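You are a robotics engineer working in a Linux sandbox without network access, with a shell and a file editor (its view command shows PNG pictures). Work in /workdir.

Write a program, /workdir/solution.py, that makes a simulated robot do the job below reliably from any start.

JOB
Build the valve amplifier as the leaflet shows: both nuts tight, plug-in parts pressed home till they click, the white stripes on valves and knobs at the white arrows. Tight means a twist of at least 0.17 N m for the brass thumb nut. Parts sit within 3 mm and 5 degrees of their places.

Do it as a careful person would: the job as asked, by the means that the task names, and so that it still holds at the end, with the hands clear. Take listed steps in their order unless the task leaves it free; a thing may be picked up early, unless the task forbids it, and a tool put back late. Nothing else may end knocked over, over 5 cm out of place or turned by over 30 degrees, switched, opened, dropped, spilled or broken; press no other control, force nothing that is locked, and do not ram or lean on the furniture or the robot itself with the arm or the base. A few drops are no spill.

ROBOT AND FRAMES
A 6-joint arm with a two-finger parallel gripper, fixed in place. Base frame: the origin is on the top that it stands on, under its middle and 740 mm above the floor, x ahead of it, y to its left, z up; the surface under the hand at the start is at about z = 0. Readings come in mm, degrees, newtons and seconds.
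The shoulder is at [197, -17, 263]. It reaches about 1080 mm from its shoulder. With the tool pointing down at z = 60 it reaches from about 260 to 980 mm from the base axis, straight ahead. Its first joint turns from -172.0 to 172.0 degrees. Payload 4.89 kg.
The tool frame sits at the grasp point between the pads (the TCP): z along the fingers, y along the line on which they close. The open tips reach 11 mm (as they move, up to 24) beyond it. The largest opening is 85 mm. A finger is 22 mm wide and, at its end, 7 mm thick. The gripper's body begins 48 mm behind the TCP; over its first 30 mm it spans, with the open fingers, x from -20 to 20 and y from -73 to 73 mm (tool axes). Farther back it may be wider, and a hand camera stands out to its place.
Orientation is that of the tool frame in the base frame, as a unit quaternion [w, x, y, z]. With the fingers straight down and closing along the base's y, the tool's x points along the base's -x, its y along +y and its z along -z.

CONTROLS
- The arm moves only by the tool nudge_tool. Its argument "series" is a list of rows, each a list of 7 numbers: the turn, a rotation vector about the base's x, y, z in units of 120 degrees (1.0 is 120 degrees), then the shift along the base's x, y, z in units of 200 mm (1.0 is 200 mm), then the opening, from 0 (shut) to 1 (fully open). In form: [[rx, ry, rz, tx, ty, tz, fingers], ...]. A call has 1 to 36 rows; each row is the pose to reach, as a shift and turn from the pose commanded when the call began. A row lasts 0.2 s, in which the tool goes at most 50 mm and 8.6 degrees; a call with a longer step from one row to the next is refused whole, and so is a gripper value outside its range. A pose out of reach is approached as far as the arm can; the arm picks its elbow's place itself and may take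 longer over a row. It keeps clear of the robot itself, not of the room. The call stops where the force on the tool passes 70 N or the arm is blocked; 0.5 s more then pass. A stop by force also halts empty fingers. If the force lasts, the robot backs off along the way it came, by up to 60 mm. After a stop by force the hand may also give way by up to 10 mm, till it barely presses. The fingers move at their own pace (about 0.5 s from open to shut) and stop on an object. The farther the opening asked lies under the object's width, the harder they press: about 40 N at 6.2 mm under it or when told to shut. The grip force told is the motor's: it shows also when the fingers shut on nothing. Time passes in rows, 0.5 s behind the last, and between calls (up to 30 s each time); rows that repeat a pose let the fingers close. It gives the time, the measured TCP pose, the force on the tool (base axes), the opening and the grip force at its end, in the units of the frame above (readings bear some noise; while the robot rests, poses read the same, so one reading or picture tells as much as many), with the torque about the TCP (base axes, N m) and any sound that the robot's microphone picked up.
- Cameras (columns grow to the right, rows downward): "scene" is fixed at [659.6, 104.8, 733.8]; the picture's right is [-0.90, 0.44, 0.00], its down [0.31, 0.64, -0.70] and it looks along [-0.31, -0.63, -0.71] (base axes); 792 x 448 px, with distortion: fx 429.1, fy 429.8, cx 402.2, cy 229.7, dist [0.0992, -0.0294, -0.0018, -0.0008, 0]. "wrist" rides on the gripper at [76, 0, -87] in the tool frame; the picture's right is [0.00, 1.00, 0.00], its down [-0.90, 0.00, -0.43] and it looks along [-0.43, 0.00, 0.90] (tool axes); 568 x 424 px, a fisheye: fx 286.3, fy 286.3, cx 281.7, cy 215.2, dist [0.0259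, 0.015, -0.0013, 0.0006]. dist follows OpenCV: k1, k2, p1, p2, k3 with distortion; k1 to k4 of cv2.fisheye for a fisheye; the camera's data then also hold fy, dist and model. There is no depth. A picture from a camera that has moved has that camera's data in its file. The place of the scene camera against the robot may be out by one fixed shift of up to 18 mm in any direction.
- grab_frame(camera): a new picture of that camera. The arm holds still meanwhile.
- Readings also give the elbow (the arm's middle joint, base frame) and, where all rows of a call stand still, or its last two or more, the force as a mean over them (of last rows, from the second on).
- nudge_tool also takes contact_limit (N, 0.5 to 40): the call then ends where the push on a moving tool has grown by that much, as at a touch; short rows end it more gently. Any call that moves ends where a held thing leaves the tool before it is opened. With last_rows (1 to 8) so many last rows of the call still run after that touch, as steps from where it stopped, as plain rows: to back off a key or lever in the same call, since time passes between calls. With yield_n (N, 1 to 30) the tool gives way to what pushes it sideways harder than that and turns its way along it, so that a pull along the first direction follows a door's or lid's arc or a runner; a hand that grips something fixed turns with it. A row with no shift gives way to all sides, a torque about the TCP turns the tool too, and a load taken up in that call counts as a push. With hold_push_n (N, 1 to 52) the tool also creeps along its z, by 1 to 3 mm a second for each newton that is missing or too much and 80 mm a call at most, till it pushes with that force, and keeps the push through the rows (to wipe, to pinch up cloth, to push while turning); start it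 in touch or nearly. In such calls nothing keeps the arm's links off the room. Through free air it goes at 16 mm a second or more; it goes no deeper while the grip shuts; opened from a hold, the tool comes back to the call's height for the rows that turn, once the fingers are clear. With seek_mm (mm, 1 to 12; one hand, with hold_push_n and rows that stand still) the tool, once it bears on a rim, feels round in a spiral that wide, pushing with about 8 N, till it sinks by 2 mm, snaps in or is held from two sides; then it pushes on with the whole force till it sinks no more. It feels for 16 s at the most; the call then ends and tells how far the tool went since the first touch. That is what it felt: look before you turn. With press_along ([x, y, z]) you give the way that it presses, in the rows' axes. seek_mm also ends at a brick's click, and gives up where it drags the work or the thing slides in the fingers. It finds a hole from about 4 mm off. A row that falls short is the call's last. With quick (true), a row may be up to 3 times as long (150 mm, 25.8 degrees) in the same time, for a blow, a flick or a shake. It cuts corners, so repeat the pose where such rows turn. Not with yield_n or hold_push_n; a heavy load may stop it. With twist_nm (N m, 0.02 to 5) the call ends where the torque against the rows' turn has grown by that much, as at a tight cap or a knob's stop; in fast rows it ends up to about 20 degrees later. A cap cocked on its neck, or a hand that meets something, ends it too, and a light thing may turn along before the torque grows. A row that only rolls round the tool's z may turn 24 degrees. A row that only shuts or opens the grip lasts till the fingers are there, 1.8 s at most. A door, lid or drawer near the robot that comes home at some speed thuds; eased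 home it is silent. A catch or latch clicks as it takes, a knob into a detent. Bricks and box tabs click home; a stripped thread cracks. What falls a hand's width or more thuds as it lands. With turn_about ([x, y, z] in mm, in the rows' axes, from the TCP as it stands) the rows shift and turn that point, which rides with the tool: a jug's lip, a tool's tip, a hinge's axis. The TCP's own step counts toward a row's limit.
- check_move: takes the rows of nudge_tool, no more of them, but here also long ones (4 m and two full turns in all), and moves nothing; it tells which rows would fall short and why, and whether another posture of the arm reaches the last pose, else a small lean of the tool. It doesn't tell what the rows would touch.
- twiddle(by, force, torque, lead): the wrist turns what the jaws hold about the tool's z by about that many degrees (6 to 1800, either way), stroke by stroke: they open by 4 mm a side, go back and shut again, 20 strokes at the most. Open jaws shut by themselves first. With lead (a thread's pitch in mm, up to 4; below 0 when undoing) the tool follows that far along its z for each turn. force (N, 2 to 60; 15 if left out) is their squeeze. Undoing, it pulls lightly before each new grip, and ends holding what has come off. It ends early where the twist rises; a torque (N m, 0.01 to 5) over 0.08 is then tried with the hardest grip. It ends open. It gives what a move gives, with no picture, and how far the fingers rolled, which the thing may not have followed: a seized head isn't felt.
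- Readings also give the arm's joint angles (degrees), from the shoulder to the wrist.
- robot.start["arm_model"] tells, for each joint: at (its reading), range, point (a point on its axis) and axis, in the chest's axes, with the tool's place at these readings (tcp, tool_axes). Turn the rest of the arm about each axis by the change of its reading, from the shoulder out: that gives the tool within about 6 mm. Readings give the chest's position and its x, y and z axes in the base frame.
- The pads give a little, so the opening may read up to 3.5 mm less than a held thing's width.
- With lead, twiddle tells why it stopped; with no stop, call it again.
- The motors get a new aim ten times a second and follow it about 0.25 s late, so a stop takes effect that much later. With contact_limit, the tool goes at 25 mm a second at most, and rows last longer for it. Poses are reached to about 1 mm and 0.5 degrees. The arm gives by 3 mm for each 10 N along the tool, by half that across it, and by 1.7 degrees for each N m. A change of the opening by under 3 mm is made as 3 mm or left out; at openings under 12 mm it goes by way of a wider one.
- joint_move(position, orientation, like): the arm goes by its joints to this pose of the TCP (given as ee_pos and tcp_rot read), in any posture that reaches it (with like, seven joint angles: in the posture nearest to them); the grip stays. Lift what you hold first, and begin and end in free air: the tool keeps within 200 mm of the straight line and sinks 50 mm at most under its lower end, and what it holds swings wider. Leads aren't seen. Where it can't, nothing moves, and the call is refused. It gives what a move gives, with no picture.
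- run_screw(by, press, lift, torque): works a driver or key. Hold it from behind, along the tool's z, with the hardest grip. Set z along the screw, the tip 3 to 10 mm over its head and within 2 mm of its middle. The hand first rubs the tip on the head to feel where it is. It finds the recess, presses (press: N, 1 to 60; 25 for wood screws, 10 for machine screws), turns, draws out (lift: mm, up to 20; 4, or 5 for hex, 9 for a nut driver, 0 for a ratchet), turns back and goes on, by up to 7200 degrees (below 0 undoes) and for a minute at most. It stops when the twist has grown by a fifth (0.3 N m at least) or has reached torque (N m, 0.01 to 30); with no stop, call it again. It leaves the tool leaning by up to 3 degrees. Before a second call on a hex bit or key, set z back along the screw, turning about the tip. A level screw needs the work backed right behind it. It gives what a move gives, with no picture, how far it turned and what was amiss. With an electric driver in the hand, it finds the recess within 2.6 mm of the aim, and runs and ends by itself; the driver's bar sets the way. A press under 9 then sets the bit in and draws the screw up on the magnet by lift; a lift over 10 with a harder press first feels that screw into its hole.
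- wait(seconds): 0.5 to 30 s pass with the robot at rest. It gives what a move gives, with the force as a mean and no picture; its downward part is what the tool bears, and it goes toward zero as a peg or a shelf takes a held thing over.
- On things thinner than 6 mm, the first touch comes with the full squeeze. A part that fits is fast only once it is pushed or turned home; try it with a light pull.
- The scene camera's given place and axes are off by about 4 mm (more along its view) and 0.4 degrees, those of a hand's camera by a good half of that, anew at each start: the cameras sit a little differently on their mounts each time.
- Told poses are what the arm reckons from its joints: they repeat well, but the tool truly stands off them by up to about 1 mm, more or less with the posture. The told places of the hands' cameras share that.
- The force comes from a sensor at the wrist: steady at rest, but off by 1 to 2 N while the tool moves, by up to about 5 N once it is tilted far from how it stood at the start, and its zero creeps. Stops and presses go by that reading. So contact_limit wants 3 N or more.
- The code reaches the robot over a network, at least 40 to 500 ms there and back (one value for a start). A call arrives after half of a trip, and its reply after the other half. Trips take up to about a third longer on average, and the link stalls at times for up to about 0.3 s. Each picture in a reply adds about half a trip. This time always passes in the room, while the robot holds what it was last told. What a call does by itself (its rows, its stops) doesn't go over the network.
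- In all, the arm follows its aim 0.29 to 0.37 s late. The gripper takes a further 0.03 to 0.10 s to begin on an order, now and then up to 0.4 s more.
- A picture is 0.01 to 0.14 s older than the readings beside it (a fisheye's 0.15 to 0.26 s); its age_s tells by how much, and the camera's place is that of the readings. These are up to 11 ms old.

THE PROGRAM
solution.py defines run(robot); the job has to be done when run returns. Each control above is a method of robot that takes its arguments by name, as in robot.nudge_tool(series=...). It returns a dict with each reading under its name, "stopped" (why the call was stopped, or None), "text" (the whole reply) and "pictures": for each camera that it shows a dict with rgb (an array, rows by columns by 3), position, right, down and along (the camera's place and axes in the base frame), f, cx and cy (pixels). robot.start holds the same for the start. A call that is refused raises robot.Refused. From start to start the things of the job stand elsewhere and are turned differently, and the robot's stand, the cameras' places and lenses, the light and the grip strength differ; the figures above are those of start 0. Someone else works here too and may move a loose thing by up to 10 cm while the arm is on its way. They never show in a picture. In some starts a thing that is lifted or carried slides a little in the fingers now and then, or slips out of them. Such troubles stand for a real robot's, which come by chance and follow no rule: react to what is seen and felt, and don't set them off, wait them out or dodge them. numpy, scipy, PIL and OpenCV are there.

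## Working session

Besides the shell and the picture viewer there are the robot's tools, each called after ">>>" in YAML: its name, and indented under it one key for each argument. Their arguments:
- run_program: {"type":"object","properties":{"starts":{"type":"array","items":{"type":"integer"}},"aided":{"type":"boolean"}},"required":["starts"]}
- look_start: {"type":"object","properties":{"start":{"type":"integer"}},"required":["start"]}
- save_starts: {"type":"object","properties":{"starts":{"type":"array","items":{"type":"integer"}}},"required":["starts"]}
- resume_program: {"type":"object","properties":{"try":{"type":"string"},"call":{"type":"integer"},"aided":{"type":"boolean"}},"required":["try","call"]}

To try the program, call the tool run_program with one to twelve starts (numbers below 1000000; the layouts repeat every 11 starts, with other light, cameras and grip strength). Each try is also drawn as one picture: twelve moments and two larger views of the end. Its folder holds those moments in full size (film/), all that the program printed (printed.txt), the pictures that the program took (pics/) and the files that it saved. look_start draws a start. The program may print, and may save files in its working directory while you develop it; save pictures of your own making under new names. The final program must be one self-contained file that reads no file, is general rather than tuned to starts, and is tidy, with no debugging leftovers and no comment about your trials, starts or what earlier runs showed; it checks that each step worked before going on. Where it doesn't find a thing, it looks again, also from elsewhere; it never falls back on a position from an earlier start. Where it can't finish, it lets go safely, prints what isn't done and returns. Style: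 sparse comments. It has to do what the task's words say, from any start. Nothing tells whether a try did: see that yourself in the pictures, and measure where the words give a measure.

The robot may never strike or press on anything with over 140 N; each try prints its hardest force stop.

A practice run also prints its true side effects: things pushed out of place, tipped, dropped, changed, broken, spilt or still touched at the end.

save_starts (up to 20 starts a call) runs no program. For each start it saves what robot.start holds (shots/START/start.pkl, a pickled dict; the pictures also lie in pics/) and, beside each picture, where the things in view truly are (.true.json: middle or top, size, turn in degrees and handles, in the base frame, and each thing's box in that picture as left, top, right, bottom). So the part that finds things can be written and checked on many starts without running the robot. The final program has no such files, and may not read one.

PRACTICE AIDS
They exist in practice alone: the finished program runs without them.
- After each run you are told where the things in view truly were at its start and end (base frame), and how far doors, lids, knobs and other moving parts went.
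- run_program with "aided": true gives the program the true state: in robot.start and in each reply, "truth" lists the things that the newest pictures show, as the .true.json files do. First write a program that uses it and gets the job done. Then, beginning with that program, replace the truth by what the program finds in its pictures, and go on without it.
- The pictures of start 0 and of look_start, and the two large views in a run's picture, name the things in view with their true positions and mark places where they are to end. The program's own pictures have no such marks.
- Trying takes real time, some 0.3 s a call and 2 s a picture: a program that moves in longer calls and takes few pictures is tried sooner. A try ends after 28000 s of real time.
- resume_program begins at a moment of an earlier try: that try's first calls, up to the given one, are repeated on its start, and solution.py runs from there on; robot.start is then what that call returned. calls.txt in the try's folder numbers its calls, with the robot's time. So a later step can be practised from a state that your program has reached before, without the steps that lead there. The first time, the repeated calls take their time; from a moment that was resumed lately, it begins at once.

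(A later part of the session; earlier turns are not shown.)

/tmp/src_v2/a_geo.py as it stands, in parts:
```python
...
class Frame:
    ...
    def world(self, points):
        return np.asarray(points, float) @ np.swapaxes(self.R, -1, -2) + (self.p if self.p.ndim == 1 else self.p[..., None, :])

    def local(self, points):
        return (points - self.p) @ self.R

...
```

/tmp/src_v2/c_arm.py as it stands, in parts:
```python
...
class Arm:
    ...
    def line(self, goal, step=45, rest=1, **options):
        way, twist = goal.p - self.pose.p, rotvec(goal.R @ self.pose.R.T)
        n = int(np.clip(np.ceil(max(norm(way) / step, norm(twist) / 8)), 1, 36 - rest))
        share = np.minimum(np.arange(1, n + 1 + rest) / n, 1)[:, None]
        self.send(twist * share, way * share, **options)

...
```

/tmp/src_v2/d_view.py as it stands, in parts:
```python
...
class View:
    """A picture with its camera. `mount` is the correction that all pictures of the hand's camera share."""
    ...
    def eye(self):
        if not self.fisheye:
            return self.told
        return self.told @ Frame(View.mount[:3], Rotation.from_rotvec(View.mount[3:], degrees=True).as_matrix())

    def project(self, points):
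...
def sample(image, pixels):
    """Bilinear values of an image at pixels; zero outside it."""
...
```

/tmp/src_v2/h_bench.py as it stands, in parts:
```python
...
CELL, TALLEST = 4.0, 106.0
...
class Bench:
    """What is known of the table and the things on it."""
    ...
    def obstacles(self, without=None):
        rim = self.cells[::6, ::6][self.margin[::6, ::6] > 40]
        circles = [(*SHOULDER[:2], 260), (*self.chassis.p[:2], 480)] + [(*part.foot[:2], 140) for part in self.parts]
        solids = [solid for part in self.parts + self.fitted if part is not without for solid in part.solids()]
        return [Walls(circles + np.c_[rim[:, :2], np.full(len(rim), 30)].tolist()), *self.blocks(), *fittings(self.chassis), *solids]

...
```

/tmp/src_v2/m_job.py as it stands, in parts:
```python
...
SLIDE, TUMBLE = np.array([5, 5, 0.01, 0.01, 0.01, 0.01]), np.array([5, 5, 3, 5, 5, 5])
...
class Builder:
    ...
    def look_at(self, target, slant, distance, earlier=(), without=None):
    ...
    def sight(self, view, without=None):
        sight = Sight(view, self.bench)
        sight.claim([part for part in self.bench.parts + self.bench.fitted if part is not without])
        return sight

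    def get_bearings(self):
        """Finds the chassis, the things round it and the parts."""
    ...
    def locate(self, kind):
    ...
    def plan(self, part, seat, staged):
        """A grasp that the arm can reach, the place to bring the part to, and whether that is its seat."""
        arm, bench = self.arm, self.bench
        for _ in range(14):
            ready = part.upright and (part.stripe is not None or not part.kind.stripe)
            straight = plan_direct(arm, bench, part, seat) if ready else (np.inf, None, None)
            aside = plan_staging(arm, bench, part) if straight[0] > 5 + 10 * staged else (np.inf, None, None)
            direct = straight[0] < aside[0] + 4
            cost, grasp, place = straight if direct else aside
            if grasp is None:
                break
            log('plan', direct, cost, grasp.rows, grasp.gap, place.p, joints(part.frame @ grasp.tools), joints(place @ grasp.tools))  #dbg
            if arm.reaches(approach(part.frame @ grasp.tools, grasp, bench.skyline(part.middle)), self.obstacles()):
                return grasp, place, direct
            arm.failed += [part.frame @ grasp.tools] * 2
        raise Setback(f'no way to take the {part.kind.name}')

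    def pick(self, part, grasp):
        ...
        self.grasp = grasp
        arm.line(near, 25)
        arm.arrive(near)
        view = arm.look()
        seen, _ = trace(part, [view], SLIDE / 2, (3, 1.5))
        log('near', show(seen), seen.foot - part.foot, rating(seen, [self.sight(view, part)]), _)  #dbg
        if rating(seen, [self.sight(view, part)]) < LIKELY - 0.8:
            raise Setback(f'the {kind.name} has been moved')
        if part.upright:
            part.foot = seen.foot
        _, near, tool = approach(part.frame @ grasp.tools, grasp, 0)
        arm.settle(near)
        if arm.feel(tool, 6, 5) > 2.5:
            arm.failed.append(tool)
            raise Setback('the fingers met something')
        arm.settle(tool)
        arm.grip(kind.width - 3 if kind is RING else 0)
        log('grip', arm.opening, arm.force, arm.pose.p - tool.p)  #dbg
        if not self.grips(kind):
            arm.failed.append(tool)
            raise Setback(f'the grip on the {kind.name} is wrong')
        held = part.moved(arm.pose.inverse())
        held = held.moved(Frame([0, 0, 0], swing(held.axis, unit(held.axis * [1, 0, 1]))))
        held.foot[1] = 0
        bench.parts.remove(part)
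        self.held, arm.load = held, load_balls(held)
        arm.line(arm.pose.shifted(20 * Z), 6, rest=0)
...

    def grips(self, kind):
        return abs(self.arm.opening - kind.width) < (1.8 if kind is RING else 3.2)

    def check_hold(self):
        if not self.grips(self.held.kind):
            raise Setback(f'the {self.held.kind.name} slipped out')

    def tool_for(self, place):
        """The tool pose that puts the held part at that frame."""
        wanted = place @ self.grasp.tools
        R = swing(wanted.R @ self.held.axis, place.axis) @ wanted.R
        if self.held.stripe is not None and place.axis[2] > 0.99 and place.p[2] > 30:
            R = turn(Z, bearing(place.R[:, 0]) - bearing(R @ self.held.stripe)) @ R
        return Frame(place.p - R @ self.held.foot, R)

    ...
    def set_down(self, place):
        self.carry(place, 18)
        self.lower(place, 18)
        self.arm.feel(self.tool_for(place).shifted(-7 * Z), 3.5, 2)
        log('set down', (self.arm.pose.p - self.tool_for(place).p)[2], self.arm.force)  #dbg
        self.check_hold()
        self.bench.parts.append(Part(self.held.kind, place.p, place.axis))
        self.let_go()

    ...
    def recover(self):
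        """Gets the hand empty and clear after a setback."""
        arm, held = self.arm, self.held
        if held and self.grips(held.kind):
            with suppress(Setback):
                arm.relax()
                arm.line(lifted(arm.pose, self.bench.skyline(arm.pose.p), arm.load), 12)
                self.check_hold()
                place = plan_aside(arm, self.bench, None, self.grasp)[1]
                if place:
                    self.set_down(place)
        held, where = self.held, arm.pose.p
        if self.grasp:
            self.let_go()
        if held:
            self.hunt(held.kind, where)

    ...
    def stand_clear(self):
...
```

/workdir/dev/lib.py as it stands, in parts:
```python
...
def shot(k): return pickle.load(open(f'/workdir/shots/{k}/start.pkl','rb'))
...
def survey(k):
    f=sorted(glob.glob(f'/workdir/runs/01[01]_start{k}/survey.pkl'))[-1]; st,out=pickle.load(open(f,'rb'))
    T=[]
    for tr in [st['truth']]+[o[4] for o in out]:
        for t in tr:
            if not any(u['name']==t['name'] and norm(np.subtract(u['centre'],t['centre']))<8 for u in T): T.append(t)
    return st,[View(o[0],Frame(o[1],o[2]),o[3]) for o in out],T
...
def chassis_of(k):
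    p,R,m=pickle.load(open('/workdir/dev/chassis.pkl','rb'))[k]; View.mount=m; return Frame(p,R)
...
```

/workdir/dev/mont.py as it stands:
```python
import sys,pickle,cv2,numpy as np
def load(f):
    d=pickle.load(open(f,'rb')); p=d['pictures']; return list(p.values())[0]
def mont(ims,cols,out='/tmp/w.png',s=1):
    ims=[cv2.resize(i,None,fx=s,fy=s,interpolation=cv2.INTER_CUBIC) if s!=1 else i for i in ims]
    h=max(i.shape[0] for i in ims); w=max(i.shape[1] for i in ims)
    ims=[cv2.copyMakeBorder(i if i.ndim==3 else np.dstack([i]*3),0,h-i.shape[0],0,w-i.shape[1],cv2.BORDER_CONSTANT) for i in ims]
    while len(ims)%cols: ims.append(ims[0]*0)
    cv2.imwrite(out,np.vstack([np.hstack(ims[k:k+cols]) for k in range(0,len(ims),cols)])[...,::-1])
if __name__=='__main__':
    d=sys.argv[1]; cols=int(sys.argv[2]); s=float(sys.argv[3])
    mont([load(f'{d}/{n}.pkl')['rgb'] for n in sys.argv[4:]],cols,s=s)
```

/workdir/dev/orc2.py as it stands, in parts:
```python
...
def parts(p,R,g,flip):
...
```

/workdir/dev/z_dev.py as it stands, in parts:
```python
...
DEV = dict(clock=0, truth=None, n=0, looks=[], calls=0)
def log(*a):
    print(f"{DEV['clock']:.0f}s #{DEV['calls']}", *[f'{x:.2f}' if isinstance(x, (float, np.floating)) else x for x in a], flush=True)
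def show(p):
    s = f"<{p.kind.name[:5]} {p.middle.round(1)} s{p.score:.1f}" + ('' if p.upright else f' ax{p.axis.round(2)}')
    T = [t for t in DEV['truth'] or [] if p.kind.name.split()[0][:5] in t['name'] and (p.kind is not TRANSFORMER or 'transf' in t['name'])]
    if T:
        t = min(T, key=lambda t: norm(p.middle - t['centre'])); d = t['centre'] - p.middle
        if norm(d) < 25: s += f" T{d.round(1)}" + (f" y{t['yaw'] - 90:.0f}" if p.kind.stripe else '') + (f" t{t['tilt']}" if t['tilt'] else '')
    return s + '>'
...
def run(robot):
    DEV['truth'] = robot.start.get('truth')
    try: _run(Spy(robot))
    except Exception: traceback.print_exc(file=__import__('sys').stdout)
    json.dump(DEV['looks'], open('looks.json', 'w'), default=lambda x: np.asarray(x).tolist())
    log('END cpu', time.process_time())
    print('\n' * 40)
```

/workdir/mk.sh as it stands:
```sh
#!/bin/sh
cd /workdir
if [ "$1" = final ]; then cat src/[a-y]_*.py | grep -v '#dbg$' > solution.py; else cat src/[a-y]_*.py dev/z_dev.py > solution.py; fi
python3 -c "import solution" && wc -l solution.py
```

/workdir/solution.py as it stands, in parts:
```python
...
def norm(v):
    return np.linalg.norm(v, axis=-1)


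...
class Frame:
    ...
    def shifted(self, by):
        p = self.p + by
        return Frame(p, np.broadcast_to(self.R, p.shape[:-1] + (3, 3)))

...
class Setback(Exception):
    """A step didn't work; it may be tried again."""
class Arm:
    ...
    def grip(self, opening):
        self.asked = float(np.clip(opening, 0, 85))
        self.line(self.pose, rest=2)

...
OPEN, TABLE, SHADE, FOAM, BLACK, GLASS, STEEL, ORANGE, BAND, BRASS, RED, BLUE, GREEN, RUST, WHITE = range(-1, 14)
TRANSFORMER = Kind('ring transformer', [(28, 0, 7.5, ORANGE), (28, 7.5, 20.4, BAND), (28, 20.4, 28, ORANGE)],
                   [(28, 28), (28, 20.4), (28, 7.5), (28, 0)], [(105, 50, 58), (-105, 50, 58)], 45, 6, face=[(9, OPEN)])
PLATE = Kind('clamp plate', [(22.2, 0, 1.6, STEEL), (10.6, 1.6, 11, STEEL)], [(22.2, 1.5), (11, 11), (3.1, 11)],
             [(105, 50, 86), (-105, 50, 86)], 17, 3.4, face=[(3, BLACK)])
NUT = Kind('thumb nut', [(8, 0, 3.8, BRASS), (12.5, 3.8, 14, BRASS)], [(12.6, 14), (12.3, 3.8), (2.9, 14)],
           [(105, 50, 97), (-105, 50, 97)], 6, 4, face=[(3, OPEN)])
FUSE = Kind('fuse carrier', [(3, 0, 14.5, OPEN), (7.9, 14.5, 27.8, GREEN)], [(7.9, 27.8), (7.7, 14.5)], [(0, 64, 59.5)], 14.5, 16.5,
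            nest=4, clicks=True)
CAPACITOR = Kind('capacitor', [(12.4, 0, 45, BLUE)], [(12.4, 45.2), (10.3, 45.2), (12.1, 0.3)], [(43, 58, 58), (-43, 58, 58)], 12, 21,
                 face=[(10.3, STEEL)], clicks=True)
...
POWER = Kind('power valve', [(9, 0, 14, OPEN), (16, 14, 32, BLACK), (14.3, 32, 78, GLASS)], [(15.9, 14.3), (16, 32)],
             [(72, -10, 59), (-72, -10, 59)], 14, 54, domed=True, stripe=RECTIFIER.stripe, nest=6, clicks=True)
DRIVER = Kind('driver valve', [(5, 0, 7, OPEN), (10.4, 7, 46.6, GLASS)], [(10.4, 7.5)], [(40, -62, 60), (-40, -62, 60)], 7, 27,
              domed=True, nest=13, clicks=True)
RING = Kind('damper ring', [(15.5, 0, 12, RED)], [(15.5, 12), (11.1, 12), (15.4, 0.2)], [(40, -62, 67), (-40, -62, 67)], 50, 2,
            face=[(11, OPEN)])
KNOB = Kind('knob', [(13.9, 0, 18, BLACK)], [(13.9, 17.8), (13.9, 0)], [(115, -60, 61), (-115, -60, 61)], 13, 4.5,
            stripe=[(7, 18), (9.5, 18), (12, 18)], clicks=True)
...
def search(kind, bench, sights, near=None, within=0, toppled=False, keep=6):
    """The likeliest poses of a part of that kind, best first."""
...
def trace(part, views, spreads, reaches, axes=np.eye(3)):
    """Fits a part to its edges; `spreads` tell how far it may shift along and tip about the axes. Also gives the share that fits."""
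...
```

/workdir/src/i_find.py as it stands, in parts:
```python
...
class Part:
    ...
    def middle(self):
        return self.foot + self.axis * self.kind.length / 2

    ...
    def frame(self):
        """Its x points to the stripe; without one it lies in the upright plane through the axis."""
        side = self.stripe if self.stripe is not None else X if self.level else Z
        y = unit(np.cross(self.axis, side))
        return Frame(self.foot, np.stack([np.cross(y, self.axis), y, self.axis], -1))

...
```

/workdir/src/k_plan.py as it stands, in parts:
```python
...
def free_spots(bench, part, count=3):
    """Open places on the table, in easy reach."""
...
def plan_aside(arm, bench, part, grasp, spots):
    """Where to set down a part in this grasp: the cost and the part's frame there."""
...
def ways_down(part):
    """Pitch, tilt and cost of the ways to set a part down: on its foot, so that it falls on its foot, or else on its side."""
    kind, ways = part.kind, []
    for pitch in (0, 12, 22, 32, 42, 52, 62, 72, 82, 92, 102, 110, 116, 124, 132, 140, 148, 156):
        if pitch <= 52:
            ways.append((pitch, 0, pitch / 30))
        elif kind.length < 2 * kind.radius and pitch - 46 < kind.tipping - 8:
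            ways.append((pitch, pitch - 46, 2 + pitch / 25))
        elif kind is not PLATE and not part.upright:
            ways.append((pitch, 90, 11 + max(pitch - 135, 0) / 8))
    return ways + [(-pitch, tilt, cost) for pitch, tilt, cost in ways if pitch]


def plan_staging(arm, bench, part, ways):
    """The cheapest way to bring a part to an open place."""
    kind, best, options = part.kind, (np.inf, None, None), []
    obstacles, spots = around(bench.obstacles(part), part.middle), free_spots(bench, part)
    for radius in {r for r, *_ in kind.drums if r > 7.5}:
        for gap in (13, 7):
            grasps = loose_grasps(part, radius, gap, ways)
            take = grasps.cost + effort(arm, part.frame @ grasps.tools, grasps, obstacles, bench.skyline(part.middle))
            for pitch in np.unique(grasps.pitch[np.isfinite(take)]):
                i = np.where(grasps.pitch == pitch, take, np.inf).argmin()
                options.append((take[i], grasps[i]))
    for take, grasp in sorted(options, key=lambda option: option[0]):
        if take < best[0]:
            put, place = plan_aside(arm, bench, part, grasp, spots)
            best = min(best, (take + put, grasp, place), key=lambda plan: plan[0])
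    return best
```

```bash
cd /workdir; python3 - <<'E'
s=open('src/k_plan.py').read()
s=s.replace("for radius in {r for r, *_ in kind.drums if r > 7.5}:","for radius in {r for r, _, _, colour in kind.drums if r > 7.5 and colour != OPEN}:")
s=s.replace("ways.append((pitch, 90, 11 + max(pitch - 135, 0) / 8))","ways.append((pitch, 90, 11 + max(pitch - 135, 0) / 6))")
open('src/k_plan.py','w').write(s)
s=open('src/m_job.py').read()
s=s.replace("plan_staging(arm, bench, part) if","plan_staging(arm, bench, part, ways_down(part)) if")
s=s.replace("arm.grip(kind.width - 3 if kind is RING else 0)","arm.grip(grasp.width - 3 if kind is RING else 0)")
s=s.replace("if not self.grips(kind):","if not self.grips():").replace("self.grips(self.held.kind)","self.grips()").replace("self.grips(held.kind)","self.grips()")
s=s.replace('''    def grips(self, kind):
        return abs(self.arm.opening - kind.width) < (1.8 if kind is RING else 3.2)''','''    def grips(self):
        return abs(self.arm.opening - self.grasp.width) < (1.8 if self.grasp.kind is RING else 3.2)''')
s=s.replace("plan_aside(arm, self.bench, None, self.grasp)[1]","plan_aside(arm, self.bench, None, self.grasp, free_spots(self.bench, None))[1]")
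s=s.replace("self.tool_for(place).shifted(-7 * Z), 3.5, 2)","self.tool_for(place).shifted(-10 * Z), 3.5, 2)")
s=s.replace('''        if part.upright:
            part.foot = seen.foot''','''        if part.level:
            part.foot = seen.foot''')
open('src/m_job.py','w').write(s)
s=open('dev/z_dev.py').read()
s=s.replace("print('\\n' * 40)","print('.' * 4200)")
open('dev/z_dev.py','w').write(s)
E
cat > dev/x_topple.py <<'E'
def topple(b, part, ways):
    cost, grasp, place = plan_staging(b.arm, b.bench, part, ways)
    log('topple', part.kind.name, cost, grasp and grasp.rows, grasp and grasp.width, place and place.p)
    if grasp is None: raise Setback('no plan')
    b.pick(part, grasp); b.set_down(place)
    return b.bench.parts[-1]
def photos(b, part, tag):
    views = []
    for slant, d in ((27, 190),) * 3 + ((28, 310),) * 2:
        views.append(b.look_at(part.middle, slant, d, views, without=part))
        log('PHOTO', tag, part.kind.name, part.middle, part.axis, [(t['name'], t['centre'], t['tilt']) for t in DEV['truth'] if norm(t['centre'] - part.middle) < 50])
    return views
def _run(robot):
    b = Builder(robot); b.get_bearings()
    y = round(robot.start['ee_pos'][0])
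    for kind in {129: (NUT, KNOB), 98: (PLATE, CAPACITOR), 269: (FUSE, DRIVER), 140: (TRANSFORMER, RING, POWER)}[y]:
        try:
            part = b.locate(kind)
            if kind is PLATE:
                part = topple(b, part, [(p, t, 0) for p in (46, -46, 40, -40) for t in (104, 110)]); part.axis = -Z; part.foot[2] = 11
                photos(b, part, 'down'); continue
            part = topple(b, part, [(p, 90, 0) for p in (42, -42, 32, -32, 52, -52)])
            views = photos(b, part, 'side')
            if kind in (NUT, KNOB, CAPACITOR, FUSE):
                sights = [b.sight(v, part) for v in views]
                seen = max(search(kind, b.bench, sights, part.middle, 60, True), key=lambda p: p.score + p.axis @ part.axis)
                seen, _ = trace(seen, views[:3], TUMBLE, (3, 1.5)); log('seen', show(seen), _)
                b.bench.parts.remove(part); b.bench.parts.append(seen)
                part = topple(b, seen, [(p, 180, 0) for p in (132, -132, 140, -140, 148, -148)])
                photos(b, part, 'down')
        except Setback as e:
            log('SETBACK', e); b.recover()
    b.stand_clear()
E
./mk.sh; cat dev/x_topple.py >> solution.py; python3 -c "import solution"
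```

```text
1794 solution.py
```

>>> run_program:
  starts: [0,1,11,12]
  aided: true

```text
start 0: the program ran to its end; ended at 282 s after 125 calls; force stops 0; side effects: none; picture: runs/016_start0/film.png
truly, at the start (base frame, mm): amplifier chassis middle [371.0, -625.0, 52.0], turned -177.0 degrees; ring transformer middle [190.0, -965.0, 14.0], turned -25.0 degrees; clamp plate middle [140.0, -522.0, 6.0], turned -172.0 degrees; ring transformer middle [89.0, -858.0, 14.0], turned -10.0 degrees; clamp plate middle [112.0, -644.0, 6.0], turned -136.0 degrees; red damper ring middle [493.0, -166.0, 6.0], turned -84.0 degrees; red damper ring middle [221.0, -481.0, 6.0], turned 99.0 degrees; brass thumb nut middle [429.0, -784.0, 7.0], turned -50.0 degrees; brass thumb nut middle [238.0, -785.0, 7.0], turned -158.0 degrees; power valve middle [297.0, -472.0, 46.0], turned 20.0 degrees; driver valve middle [255.0, -374.0, 29.0], turned 103.0 degrees; blue capacitor middle [367.0, -868.0, 23.0], turned -78.0 degrees; black knob middle [351.0, -237.0, 9.0], turned 80.0 degrees; power valve middle [209.0, -422.0, 46.0], turned -73.0 degrees; driver valve middle [255.0, -265.0, 42.0], turned 90.0 degrees; blue capacitor middle [219.0, -876.0, 23.0], turned -107.0 degrees
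truly, at the end (base frame, mm): amplifier chassis middle [371.0, -625.0, 52.0], turned -177.0 degrees; ring transformer middle [190.0, -965.0, 14.0], turned -25.0 degrees; clamp plate middle [140.0, -522.0, 6.0], turned -172.0 degrees; ring transformer middle [89.0, -858.0, 14.0], turned -10.0 degrees; clamp plate middle [112.0, -644.0, 6.0], turned -136.0 degrees; red damper ring middle [493.0, -166.0, 6.0], turned -84.0 degrees; red damper ring middle [221.0, -481.0, 6.0], turned 99.0 degrees; brass thumb nut middle [432.0, -388.0, 12.0], turned -120.0 degrees; brass thumb nut middle [238.0, -785.0, 7.0], turned -158.0 degrees; power valve middle [297.0, -472.0, 46.0], turned 20.0 degrees; driver valve middle [255.0, -374.0, 29.0], turned 103.0 degrees; blue capacitor middle [367.0, -868.0, 23.0], turned -78.0 degrees; black knob middle [413.0, -267.0, 9.0], turned -115.0 degrees; power valve middle [209.0, -422.0, 46.0], turned -73.0 degrees; driver valve middle [255.0, -265.0, 42.0], turned 90.0 degrees; blue capacitor middle [219.0, -876.0, 23.0], turned -107.0 degrees
.........................................................................................................................................................................................................................................................................................................................................................................................................................................................................................................................................................................................................................................................................................................................................................................................................................................................................................................................................................................................................................................................................................................................................................................................................................................................................................................................................................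..........................................................................................................................................................................................................................................................................................................................................................................................................................................................................................................................................................................................................................................................................................................................................................................................................................................................................................................................................................................................................................................................................................................................................................................................................................................

start 1: the program ran to its end; ended at 193 s after 94 calls; force stops 0; side effects: none; picture: runs/016_start1/film.png
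truly, at the start (base frame, mm): amplifier chassis middle [285.0, -550.0, 52.0], turned 90.0 degrees; ring transformer middle [562.0, -703.0, 14.0], turned 51.0 degrees; clamp plate middle [506.0, -573.0, 6.0], turned 48.0 degrees; ring transformer middle [308.0, -912.0, 14.0], turned 147.0 degrees; clamp plate middle [225.0, -905.0, 6.0], turned 90.0 degrees; red damper ring middle [439.0, -263.0, 6.0], turned 149.0 degrees; red damper ring middle [365.0, -157.0, 6.0], turned -92.0 degrees; brass thumb nut middle [413.0, -630.0, 7.0], turned -6.0 degrees; brass thumb nut middle [372.0, -840.0, 7.0], turned 49.0 degrees; power valve middle [132.0, -257.0, 46.0], turned -15.0 degrees; driver valve middle [307.0, -327.0, 42.0], turned 89.0 degrees; blue capacitor middle [457.0, -752.0, 23.0], turned 161.0 degrees; black knob middle [543.0, -297.0, 9.0], turned -134.0 degrees; power valve middle [240.0, -257.0, 52.0], turned 89.0 degrees; driver valve middle [348.0, -254.0, 29.0], turned 29.0 degrees; blue capacitor middle [168.0, -785.0, 23.0], turned -125.0 degrees
truly, at the end (base frame, mm): 
.............................................................................................................................................................................................................................................................................................................................................................................................................................................................................................................................................................................................................................................................................................................................................................................................................................................................................................................................................................................................................................................................................................................................................................................................................................................................................................................................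......................................................................................................................................................................................................................................................................................................................................................................................................................................................................................................................................................................................................................................................................................................................................................................................................................................................................................................................................................................................................................................................................................................................................................................................................................................................................

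start 11: the program ran to its end; ended at 225 s after 106 calls; force stops 0; side effects: none; picture: runs/016_start11/film.png
truly, at the start (base frame, mm): amplifier chassis middle [371.0, -625.0, 52.0], turned -177.0 degrees; ring transformer middle [190.0, -965.0, 14.0], turned -25.0 degrees; clamp plate middle [140.0, -522.0, 6.0], turned -172.0 degrees; ring transformer middle [89.0, -858.0, 14.0], turned -10.0 degrees; clamp plate middle [112.0, -644.0, 6.0], turned -136.0 degrees; red damper ring middle [493.0, -166.0, 6.0], turned -84.0 degrees; red damper ring middle [221.0, -481.0, 6.0], turned 99.0 degrees; brass thumb nut middle [429.0, -784.0, 7.0], turned -50.0 degrees; brass thumb nut middle [238.0, -785.0, 7.0], turned -158.0 degrees; power valve middle [297.0, -472.0, 46.0], turned 20.0 degrees; driver valve middle [255.0, -374.0, 29.0], turned 103.0 degrees; blue capacitor middle [367.0, -868.0, 23.0], turned -78.0 degrees; black knob middle [351.0, -237.0, 9.0], turned 80.0 degrees; power valve middle [209.0, -422.0, 46.0], turned -73.0 degrees; driver valve middle [255.0, -265.0, 42.0], turned 90.0 degrees; blue capacitor middle [219.0, -876.0, 23.0], turned -107.0 degrees
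truly, at the end (base frame, mm): amplifier chassis middle [371.0, -625.0, 52.0], turned -177.0 degrees; ring transformer middle [190.0, -965.0, 14.0], turned -25.0 degrees; clamp plate middle [140.0, -522.0, 6.0], turned -172.0 degrees; ring transformer middle [89.0, -858.0, 14.0], turned -10.0 degrees; clamp plate middle [112.0, -644.0, 6.0], turned -136.0 degrees; red damper ring middle [493.0, -166.0, 6.0], turned -84.0 degrees; red damper ring middle [221.0, -481.0, 6.0], turned 99.0 degrees; brass thumb nut middle [429.0, -784.0, 7.0], turned -50.0 degrees; brass thumb nut middle [238.0, -785.0, 7.0], turned -158.0 degrees; power valve middle [297.0, -472.0, 46.0], turned 20.0 degrees; driver valve middle [451.0, -288.0, 10.0], turned -133.0 degrees; blue capacitor middle [367.0, -868.0, 23.0], turned -78.0 degrees; black knob middle [351.0, -237.0, 9.0], turned 80.0 degrees; power valve middle [209.0, -422.0, 46.0], turned -73.0 degrees; driver valve middle [255.0, -265.0, 42.0], turned 90.0 degrees; blue capacitor middle [219.0, -876.0, 23.0], turned -107.0 degrees
............................................................................................................................................................................................................................................................................................................................................................................................................................................................................................................................................................................................................................................................................................................................................................................................................................................................................................................................................................................................................................................................................................................................................................................................................................................................................................................................................................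.......................................................................................................................................................................................................................................................................................................................................................................................................................................................................................................................................................................................................................................................................................................................................................................................................................................................................................................................................................................................................................................................................................................................................................................................................................................

start 12: the program ran to its end; ended at 317 s after 135 calls; force stops 0; side effects: none; picture: runs/016_start12/film.png
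truly, at the start (base frame, mm): amplifier chassis middle [285.0, -550.0, 52.0], turned 90.0 degrees; ring transformer middle [562.0, -703.0, 14.0], turned 51.0 degrees; clamp plate middle [506.0, -573.0, 6.0], turned 48.0 degrees; ring transformer middle [308.0, -912.0, 14.0], turned 147.0 degrees; clamp plate middle [225.0, -905.0, 6.0], turned 90.0 degrees; red damper ring middle [439.0, -263.0, 6.0], turned 149.0 degrees; red damper ring middle [365.0, -157.0, 6.0], turned -92.0 degrees; brass thumb nut middle [413.0, -630.0, 7.0], turned -6.0 degrees; brass thumb nut middle [372.0, -840.0, 7.0], turned 49.0 degrees; power valve middle [132.0, -257.0, 46.0], turned -15.0 degrees; driver valve middle [307.0, -327.0, 42.0], turned 89.0 degrees; blue capacitor middle [457.0, -752.0, 23.0], turned 161.0 degrees; black knob middle [543.0, -297.0, 9.0], turned -134.0 degrees; power valve middle [240.0, -257.0, 52.0], turned 89.0 degrees; driver valve middle [348.0, -254.0, 29.0], turned 29.0 degrees; blue capacitor middle [168.0, -785.0, 23.0], turned -125.0 degrees
truly, at the end (base frame, mm): amplifier chassis middle [285.0, -550.0, 52.0], turned 90.0 degrees; ring transformer middle [488.0, -448.0, 28.0], turned 25.0 degrees; clamp plate middle [506.0, -573.0, 6.0], turned 48.0 degrees; ring transformer middle [308.0, -912.0, 14.0], turned 147.0 degrees; clamp plate middle [225.0, -905.0, 6.0], turned 90.0 degrees; red damper ring middle [-73.0, -701.0, 6.0], turned 95.0 degrees; red damper ring middle [365.0, -157.0, 6.0], turned -92.0 degrees; brass thumb nut middle [413.0, -630.0, 7.0], turned -6.0 degrees; brass thumb nut middle [372.0, -840.0, 7.0], turned 49.0 degrees; power valve middle [43.0, -827.0, 15.0], turned -104.0 degrees; driver valve middle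 [307.0, -327.0, 42.0], turned 89.0 degrees; blue capacitor middle [457.0, -752.0, 23.0], turned 161.0 degrees; black knob middle [543.0, -297.0, 9.0], turned -134.0 degrees; power valve middle [240.0, -257.0, 52.0], turned 89.0 degrees; driver valve middle [348.0, -254.0, 29.0], turned 29.0 degrees; blue capacitor middle [168.0, -785.0, 23.0], turned -125.0 degrees
...............................................................................................................................................................................................................................................................................................................................................................................................................................................................................................................................................................................................................................................................................................................................................................................................................................................................................................................................................................................................................................................................................................................................................................................................................................................................................................................................................................................................................................................................................................................................................................................................................................................................................................................................................................................................................................................................................................................................................................................................................................................................................................................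....................................................................................................................................................................................................................................................................................................................................................................................................................................................................................
```

```bash
cd /workdir; python3 - <<'E'
s=open('dev/z_dev.py').read()
s=s.replace("for x in a], flush=True)","for x in a], file=open('log.txt', 'a'))").replace("    print('.' * 4200)\n","").replace("traceback.print_exc(file=__import__('sys').stdout)","log(traceback.format_exc()); print('CRASH')")
open('dev/z_dev.py','w').write(s)
E
cat > dev/lg.sh <<'E'
#!/bin/sh
cat /workdir/runs/$1/log.txt /workdir/runs/$1/printed.txt 2>/dev/null | grep -v '^$' | grep -v '^\.\.\.\.' | uniq | cut -c1-${2:-170} | sed 's/stopped in row [0-9]*: //'
E
for k in 0 1 11 12; do echo == $k; dev/lg.sh 016_start$k 190 | grep -v 'stock\|chassis' | awk '/PHOTO/{n++; if(n%5!=1) next} {print}'; done
```

```text
== 0
101s #44 study <thumb [ 429. -784.    7.] s5.3 T[-0.  0.  0.]> 5.33 0.83 None
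101s #44 topple thumb nut 5.80 [180.   -32.    -1.     8.    90.     3.32] 25.00 [ 425.92 -384.23   12.5 ]
109s #47 near <thumb [ 429.6 -783.9    7. ] s5.3 T[-0.6 -0.1 -0. ]> [0.53 0.16 0.  ] 6.17 0.82
116s #51 grip 23.00 [ 0.1 -0.6  0.9] [-0.79  0.06 -0.17]
128s #56 hold <thumb [ 432.1 -387.8   30.8] s5.3 ax[ 0.86 -0.51  0.  ] T[-0.1  0.8  1.2] t90> change [-0.63  0.64  0.  ]
132s #57 set down -2.05 [-1.   1.6  1.5]
141s #62 PHOTO side thumb nut [ 431.99 -387.73   12.5 ] [ 0.87 -0.5   0.  ] [('brass thumb nut', [432.0, -388.0, 12.0], 90)]
161s #71 seen <thumb [ 432.5 -387.8   11.7] s3.7 ax[ 0.87 -0.5  -0.  ] T[-0.5 -0.2  0.3] t90> 0.63
161s #71 topple thumb nut inf None None None
161s #71 SETBACK no plan
164s #73 study <knob [ 352.1 -237.     9. ] s7.0 T[-1.1 -0.   0. ] y-10> 6.94 0.87 -9.46
172s #76 study <knob [ 352.  -237.1    9. ] s7.0 T[-1.   0.1  0. ] y-10> 6.37 0.81 -8.62
172s #76 topple knob 2.11 [105. -32.  -2.   9.  90.   2.] 27.80 [ 407.49 -259.94   13.9 ]
180s #79 near <knob [ 351.7 -237.9    9. ] s7.0 T[-0.7  0.9  0. ] y-10> [-0.33 -0.75  0.  ] 7.74 0.84
190s #85 grip 27.70 [-0.1 -0.9  0.5] [ 0.26 -0.71 -0.56]
200s #90 hold <knob [ 412.3 -267.9   31.8] s7.0 ax[ 0.5  -0.87  0.  ] T[-0.3 -0.1  1.2] y-60 t90> change [-0.26  0.85  0.  ]
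204s #91 set down -0.70 [-1.   2.   1.2]
212s #96 PHOTO side knob [ 411.99 -267.73   13.9 ] [ 0.5  -0.87  0.  ] [('black knob', [408.0, -269.0, 14.0], 86)]
233s #105 seen <knob [ 408.6 -268.6   13.2] s7.4 ax[ 0.5  -0.86  0.07] T[-0.6 -0.4  0.8] y29 t86> 0.88
233s #105 topple knob 11.52 [ -22.5 -132.     4.     9.   180.    11.3] 27.80 [ 411.99 -267.73   18.  ]
241s #108 near <knob [ 409.4 -271.5   13.2] s7.4 ax[ 0.5  -0.86  0.07] T[-1.4  2.5  0.8] y29 t86> [ 0.85 -2.91  0.  ] 6.73 0.34
245s #110 grip 28.10 [-0.8 -1.9  1.5] [ 0.14  0.11 -0.02]
255s #114 HEARD thud
255s #114 SETBACK the knob slipped out
278s #124 hunt knob [ 422.7 -286.5   71.8] <knob [ 361.1 -144.6    9. ] s7.1> <knob [ 413.6 -267.4    9. ] s7.8 T[-0.6  0.4  0. ] y-205 t180>
282s #125 END cpu 40.07
== 1
92s #44 study <clamp [ 506.2 -573.9    5.5] s5.5 T[-0.2  0.9  0.5]> 5.32 0.83 None
92s #44 topple clamp plate 3.04 [105.   -40.    -7.    10.   104.     2.97] 21.20 [ 502.47 -445.93   21.93]
98s #47 near <clamp [ 506.2 -575.7    5.5] s5.5 T[-0.2  2.7  0.5]> [-0.06 -1.8   0.  ] 4.57 0.88
104s #50 grip 21.60 [-0.2  0.4 -0.9] [-0.18 -0.22  0.  ]
113s #55 hold <clamp [ 502.4 -450.7   38.1] s5.5 ax[ 0.01 -0.97 -0.24] T[ 0.6 -0.3  4.9] t104> change [0.05 0.68 0.  ]
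117s #56 set down -4.38 [ 1.9 -0.5  1.3]
125s #61 PHOTO down clamp plate [ 502.47 -445.93    5.5 ] [-0. -0. -1.] []
152s #72 study <capac [ 457.4 -752.6   22.5] s5.6> 5.29 0.75 None
152s #72 topple capacitor 2.08 [105.   -32.     0.    14.    90.     1.92] 24.80 [  44.97 -811.26   12.4 ]
157s #75 near <capac [ 457.4 -753.5   22.5] s5.6> [ 0.08 -0.89  0.  ] 5.59 0.76
164s #79 grip 24.30 [-0.2  0.6 -0.9] [0.14 0.07 0.23]
173s #82 SETBACK the arm fell short (the arm was blocked (forearm on something outside); the commanded pose is now the measured one)
189s #93 hunt capacitor [  81.6 -802.3  157.9] <capac [ 167.2 -786.8   22.5] s5.3> <capac [  82.8 -804.2   12. ] s3.7 ax[-0.98 -0.19  0.01]>
193s #94 END cpu 35.56
== 11
99s #44 study <fuse  [  51.2 -438.9   13.9] s5.2> 5.22 0.82 None
99s #44 topple fuse carrier 2.98 [ 60.   -32.     3.    14.    90.     2.89] 15.80 [ 418.93 -380.67    7.9 ]
105s #47 near <fuse  [  50.2 -439.6   13.9] s5.2> [-1.03 -0.66 -0.  ] 5.33 0.81
114s #53 grip 15.60 [0.4 0.1 1. ] [ 0.19 -0.3   0.19]
125s #58 hold <fuse  [ 430.6 -388.1   25.3] s5.2 ax[ 0.87 -0.5   0.  ]> change [-0.93  0.29  0.  ]
128s #59 set down -0.94 [ 2.1 -0.8 -0.5]
136s #64 PHOTO side fuse carrier [ 430.97 -387.62    7.9 ] [ 0.87 -0.5   0.  ] []
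158s #73 seen <fuse  [ 432.1 -387.9    8.5] s5.0 ax[ 0.87 -0.5  -0.04]> 0.80
158s #73 topple fuse carrier inf None None None
158s #73 SETBACK no plan
161s #75 study <drive [ 254.5 -373.4   28.5] s5.5 T[ 0.5 -0.6  0.5]> 5.36 0.52 None
161s #75 topple driver valve 3.54 [ 90.   -32.     1.    26.    90.     2.41] 20.80 [ 430.82 -267.46   10.4 ]
166s #78 near <drive [ 254.7 -375.2   28.5] s5.5 T[0.3 1.2 0.5]> [ 0.24 -1.87  0.  ] 4.99 0.51
176s #84 grip 20.40 [0.1 1.3 1.1] [-0.5   0.51 -0.58]
186s #89 hold <drive [ 450.7 -288.    28.8] s5.5 ax[ 0.71 -0.7   0.  ] T[0.3 0.  1.2] t90> change [-0.51  0.36 -0.  ]
190s #90 set down -0.84 [ 1.8 -1.3 -0.3]
198s #95 PHOTO side driver valve [ 450.97 -287.62   10.4 ] [ 0.71 -0.71  0.  ] [('driver valve', [451.0, -288.0, 10.0], 90)]
224s #106 END cpu 36.62
== 12
108s #44 study <ring  [ 562.4 -702.4   14. ] s6.2 T[-0.4 -0.6  0. ]> 5.90 0.76 None
108s #44 topple ring transformer 1.80 [120.   -32.    -3.     9.    90.     1.78] 56 [ 476.1  -437.12   28.  ]
116s #47 near <ring  [ 562.1 -702.8   14. ] s6.2 T[-0.1 -0.2  0. ]> [-0.26 -0.4  -0.  ] 5.19 0.72
128s #53 grip 55.70 [0.9 1.3 1. ] [-0.66  0.02 -0.59]
138s #58 hold <ring  [ 483.6 -449.8   45.6] s6.2 ax[ 0.5  -0.87  0.  ] T[-0.6 -0.2  0.4] t90> change [-0.4  0.6  0. ]
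142s #59 set down 0.09 [-0.6  1.9 -2.9]
152s #64 PHOTO side ring transformer [ 483.1  -449.25   28.  ] [ 0.5  -0.87  0.  ] [('ring transformer', [488.0, -448.0, 28.0], 90)]
178s #75 study <dampe [ 438.8 -262.9    6. ] s5.1 T[ 0.2 -0.1 -0. ]> 5.20 0.80 None
178s #75 topple damper ring 3.74 [135.   -32.    -4.     8.    90.     3.55] 31.00 [  49.1  -829.25   15.5 ]
185s #78 near <dampe [ 438.9 -263.1    6. ] s5.1 T[0.1 0.1 0. ]> [ 0.07 -0.19 -0.  ] 5.46 0.69
196s #84 grip 30.70 [0.9 0.5 0.2] [ 0.32 -0.44  0.37]
208s #88 SETBACK the arm fell short (the arm was blocked (forearm on something outside); the commanded pose is now the measured one)
213s #91 HEARD thud
228s #99 hunt damper ring [  87.3 -812.7  166.4] <dampe [ 364.5 -155.7    6. ] s6.5 T[ 0.5 -1.3  0. ]> <dampe [ -72.7 -699.9    6. ] s5.4 T[-0.3 -1.1  0. ]>
238s #102 study <power [ 131.  -256.4   46.2] s4.9 T[ 1.  -0.6 -0.2] y-105> 5.07 0.57 None
242s #104 study <power [ 131.5 -256.3   46.2] s5.0 T[ 0.5 -0.7 -0.2] y-105> 4.70 0.52 -103.04
242s #104 topple power valve 2.34 [180.    42.     5.    24.    90.     1.96] 32 [  -1.48 -817.3    16.  ]
252s #108 near <power [ 132.  -255.7   46.2] s5.0 T[-0.  -1.3 -0.2] y-105> [ 0.58  0.55 -0.  ] 4.74 0.65
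265s #114 grip 31.70 [-0.6  1.6  1.3] [ 0.35 -0.47 -0.21]
277s #119 hold <power [  42.8 -829.4   34.1] s5.0 ax[ 0.97 -0.26 -0.  ] T[-0.8  0.4 -0.1] y-194 t92> change [ 0.44  0.23 -0.  ]
281s #120 set down -0.87 [-0.3  1.3  0.4]
291s #125 PHOTO side power valve [  43.1  -829.25   16.  ] [ 0.97 -0.26  0.  ] [('power valve', [43.0, -827.0, 15.0], 92)]
317s #135 END cpu 37.21
```

View /workdir/runs/016_start1/film.png

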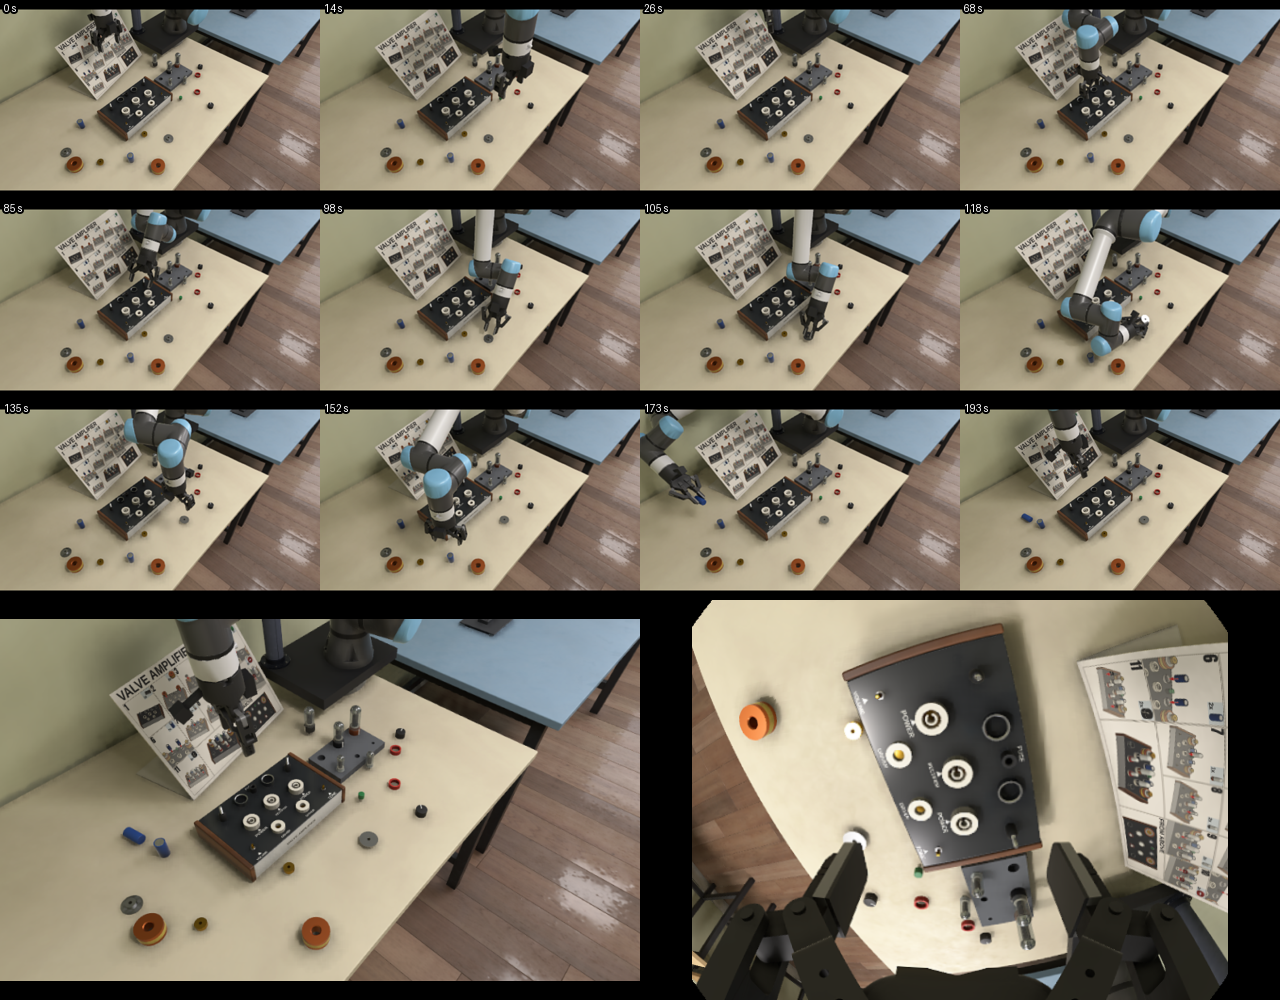

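```bash
cd /workdir; ls runs/016_start1/film; sed -n 78,84p runs/016_start1/calls.txt; python3 - <<'E'
exec(open('dev/lib.py').read())
def log(*a): pass
st,V,T=survey(1); F=chassis_of(1); B=Bench(F,V)
print('leaf',B.leaflet.frame.world([0,B.leaflet.middle[1]-B.leaflet.half[1],0]),B.leaflet.frame.world([0,B.leaflet.middle[1]+B.leaflet.half[1],0]),B.leaflet.frame.R[:,0])
print(B.obstacles()[0].limits)
im=np.dstack([np.uint8(np.minimum(B.margin*2,255))]*3)
for P in ([0,0,0],[82,-802,0],F.p): cv2.circle(im,np.int32((np.array(P)-B.corner)[:2]/CELL).tolist(),3,(255,0,0),-1)
mont([cv2.resize(im[::-1],(448,448)),np.ascontiguousarray(shot(1)['pictures']['scene']['rgb'][:,:448]),np.ascontiguousarray(shot(1)['pictures']['scene']['rgb'][:,-448:])],3)
E
```

```text
00_0s.png
01_14s.png
02_26s.png
03_68s.png
04_85s.png
05_98s.png
06_105s.png
07_118s.png
08_135s.png
09_152s.png
10_173s.png
11_193s.png
78 162.4 s nudge_tool
79 164.0 s nudge_tool
80 165.5 s nudge_tool
81 167.4 s nudge_tool
82 172.9 s nudge_tool
83 174.0 s nudge_tool
84 175.1 s nudge_tool
leaf [  99.14 -656.96    0.  ] [   0.19 -228.36    0.  ] [0.84 0.19 0.5 ]
[1184.75  765.12  494.37  347.7   270.42  249.58  230.    308.    495.71  627.25  826.3  1059.91 1328.16 1459.91 1640.07 1846.91 1834.6  1604.64]
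```

View /tmp/w.png

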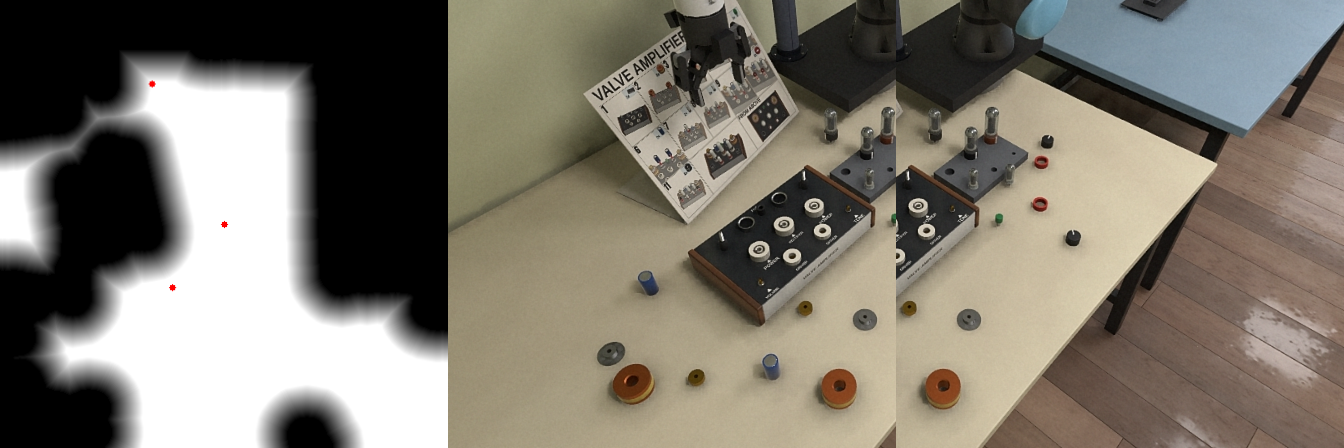

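```bash
cd /workdir; python3 - <<'E'
exec(open('dev/lib.py').read())
def log(*a): pass
ims=[]
for k in range(11):
    st,V,T=survey(k); F=chassis_of(k)
    t=np.arange(-1000,1000,2000/330); c=np.round(F.p/100)*100; P=c+np.stack([*np.meshgrid(t,t[::-1]),np.zeros((len(t),)*2)],-1)
    V=V+[View(st['pictures']['scene'])]
    C=np.array([np.where((sample(v.free,v.project(P))>0.99)[...,None]&(v.eye.local(P)[...,2:]>0),sample(v.image,v.project(P)),np.nan) for v in V])
    im=np.nan_to_num(np.nanmedian(C,0)).astype(np.uint8).copy()
    to=lambda p:np.int32([(p[0]-c[0]+1000)*.165,(1000-p[1]+c[1])*.165]).tolist()
    cv2.circle(im,to([60,0]),4,(255,0,0),-1); cv2.line(im,to([-200,-2000]),to([-200,2000]),(255,0,255),1); cv2.circle(im,to(V[-1].eye.p),4,(0,0,255),-1)
    cv2.putText(im,str(k),(5,20),0,0.7,(255,255,0),2); ims.append(im)
mont(ims,4)
E
```

```text
<stdin>:9: RuntimeWarning: All-NaN slice encountered
```

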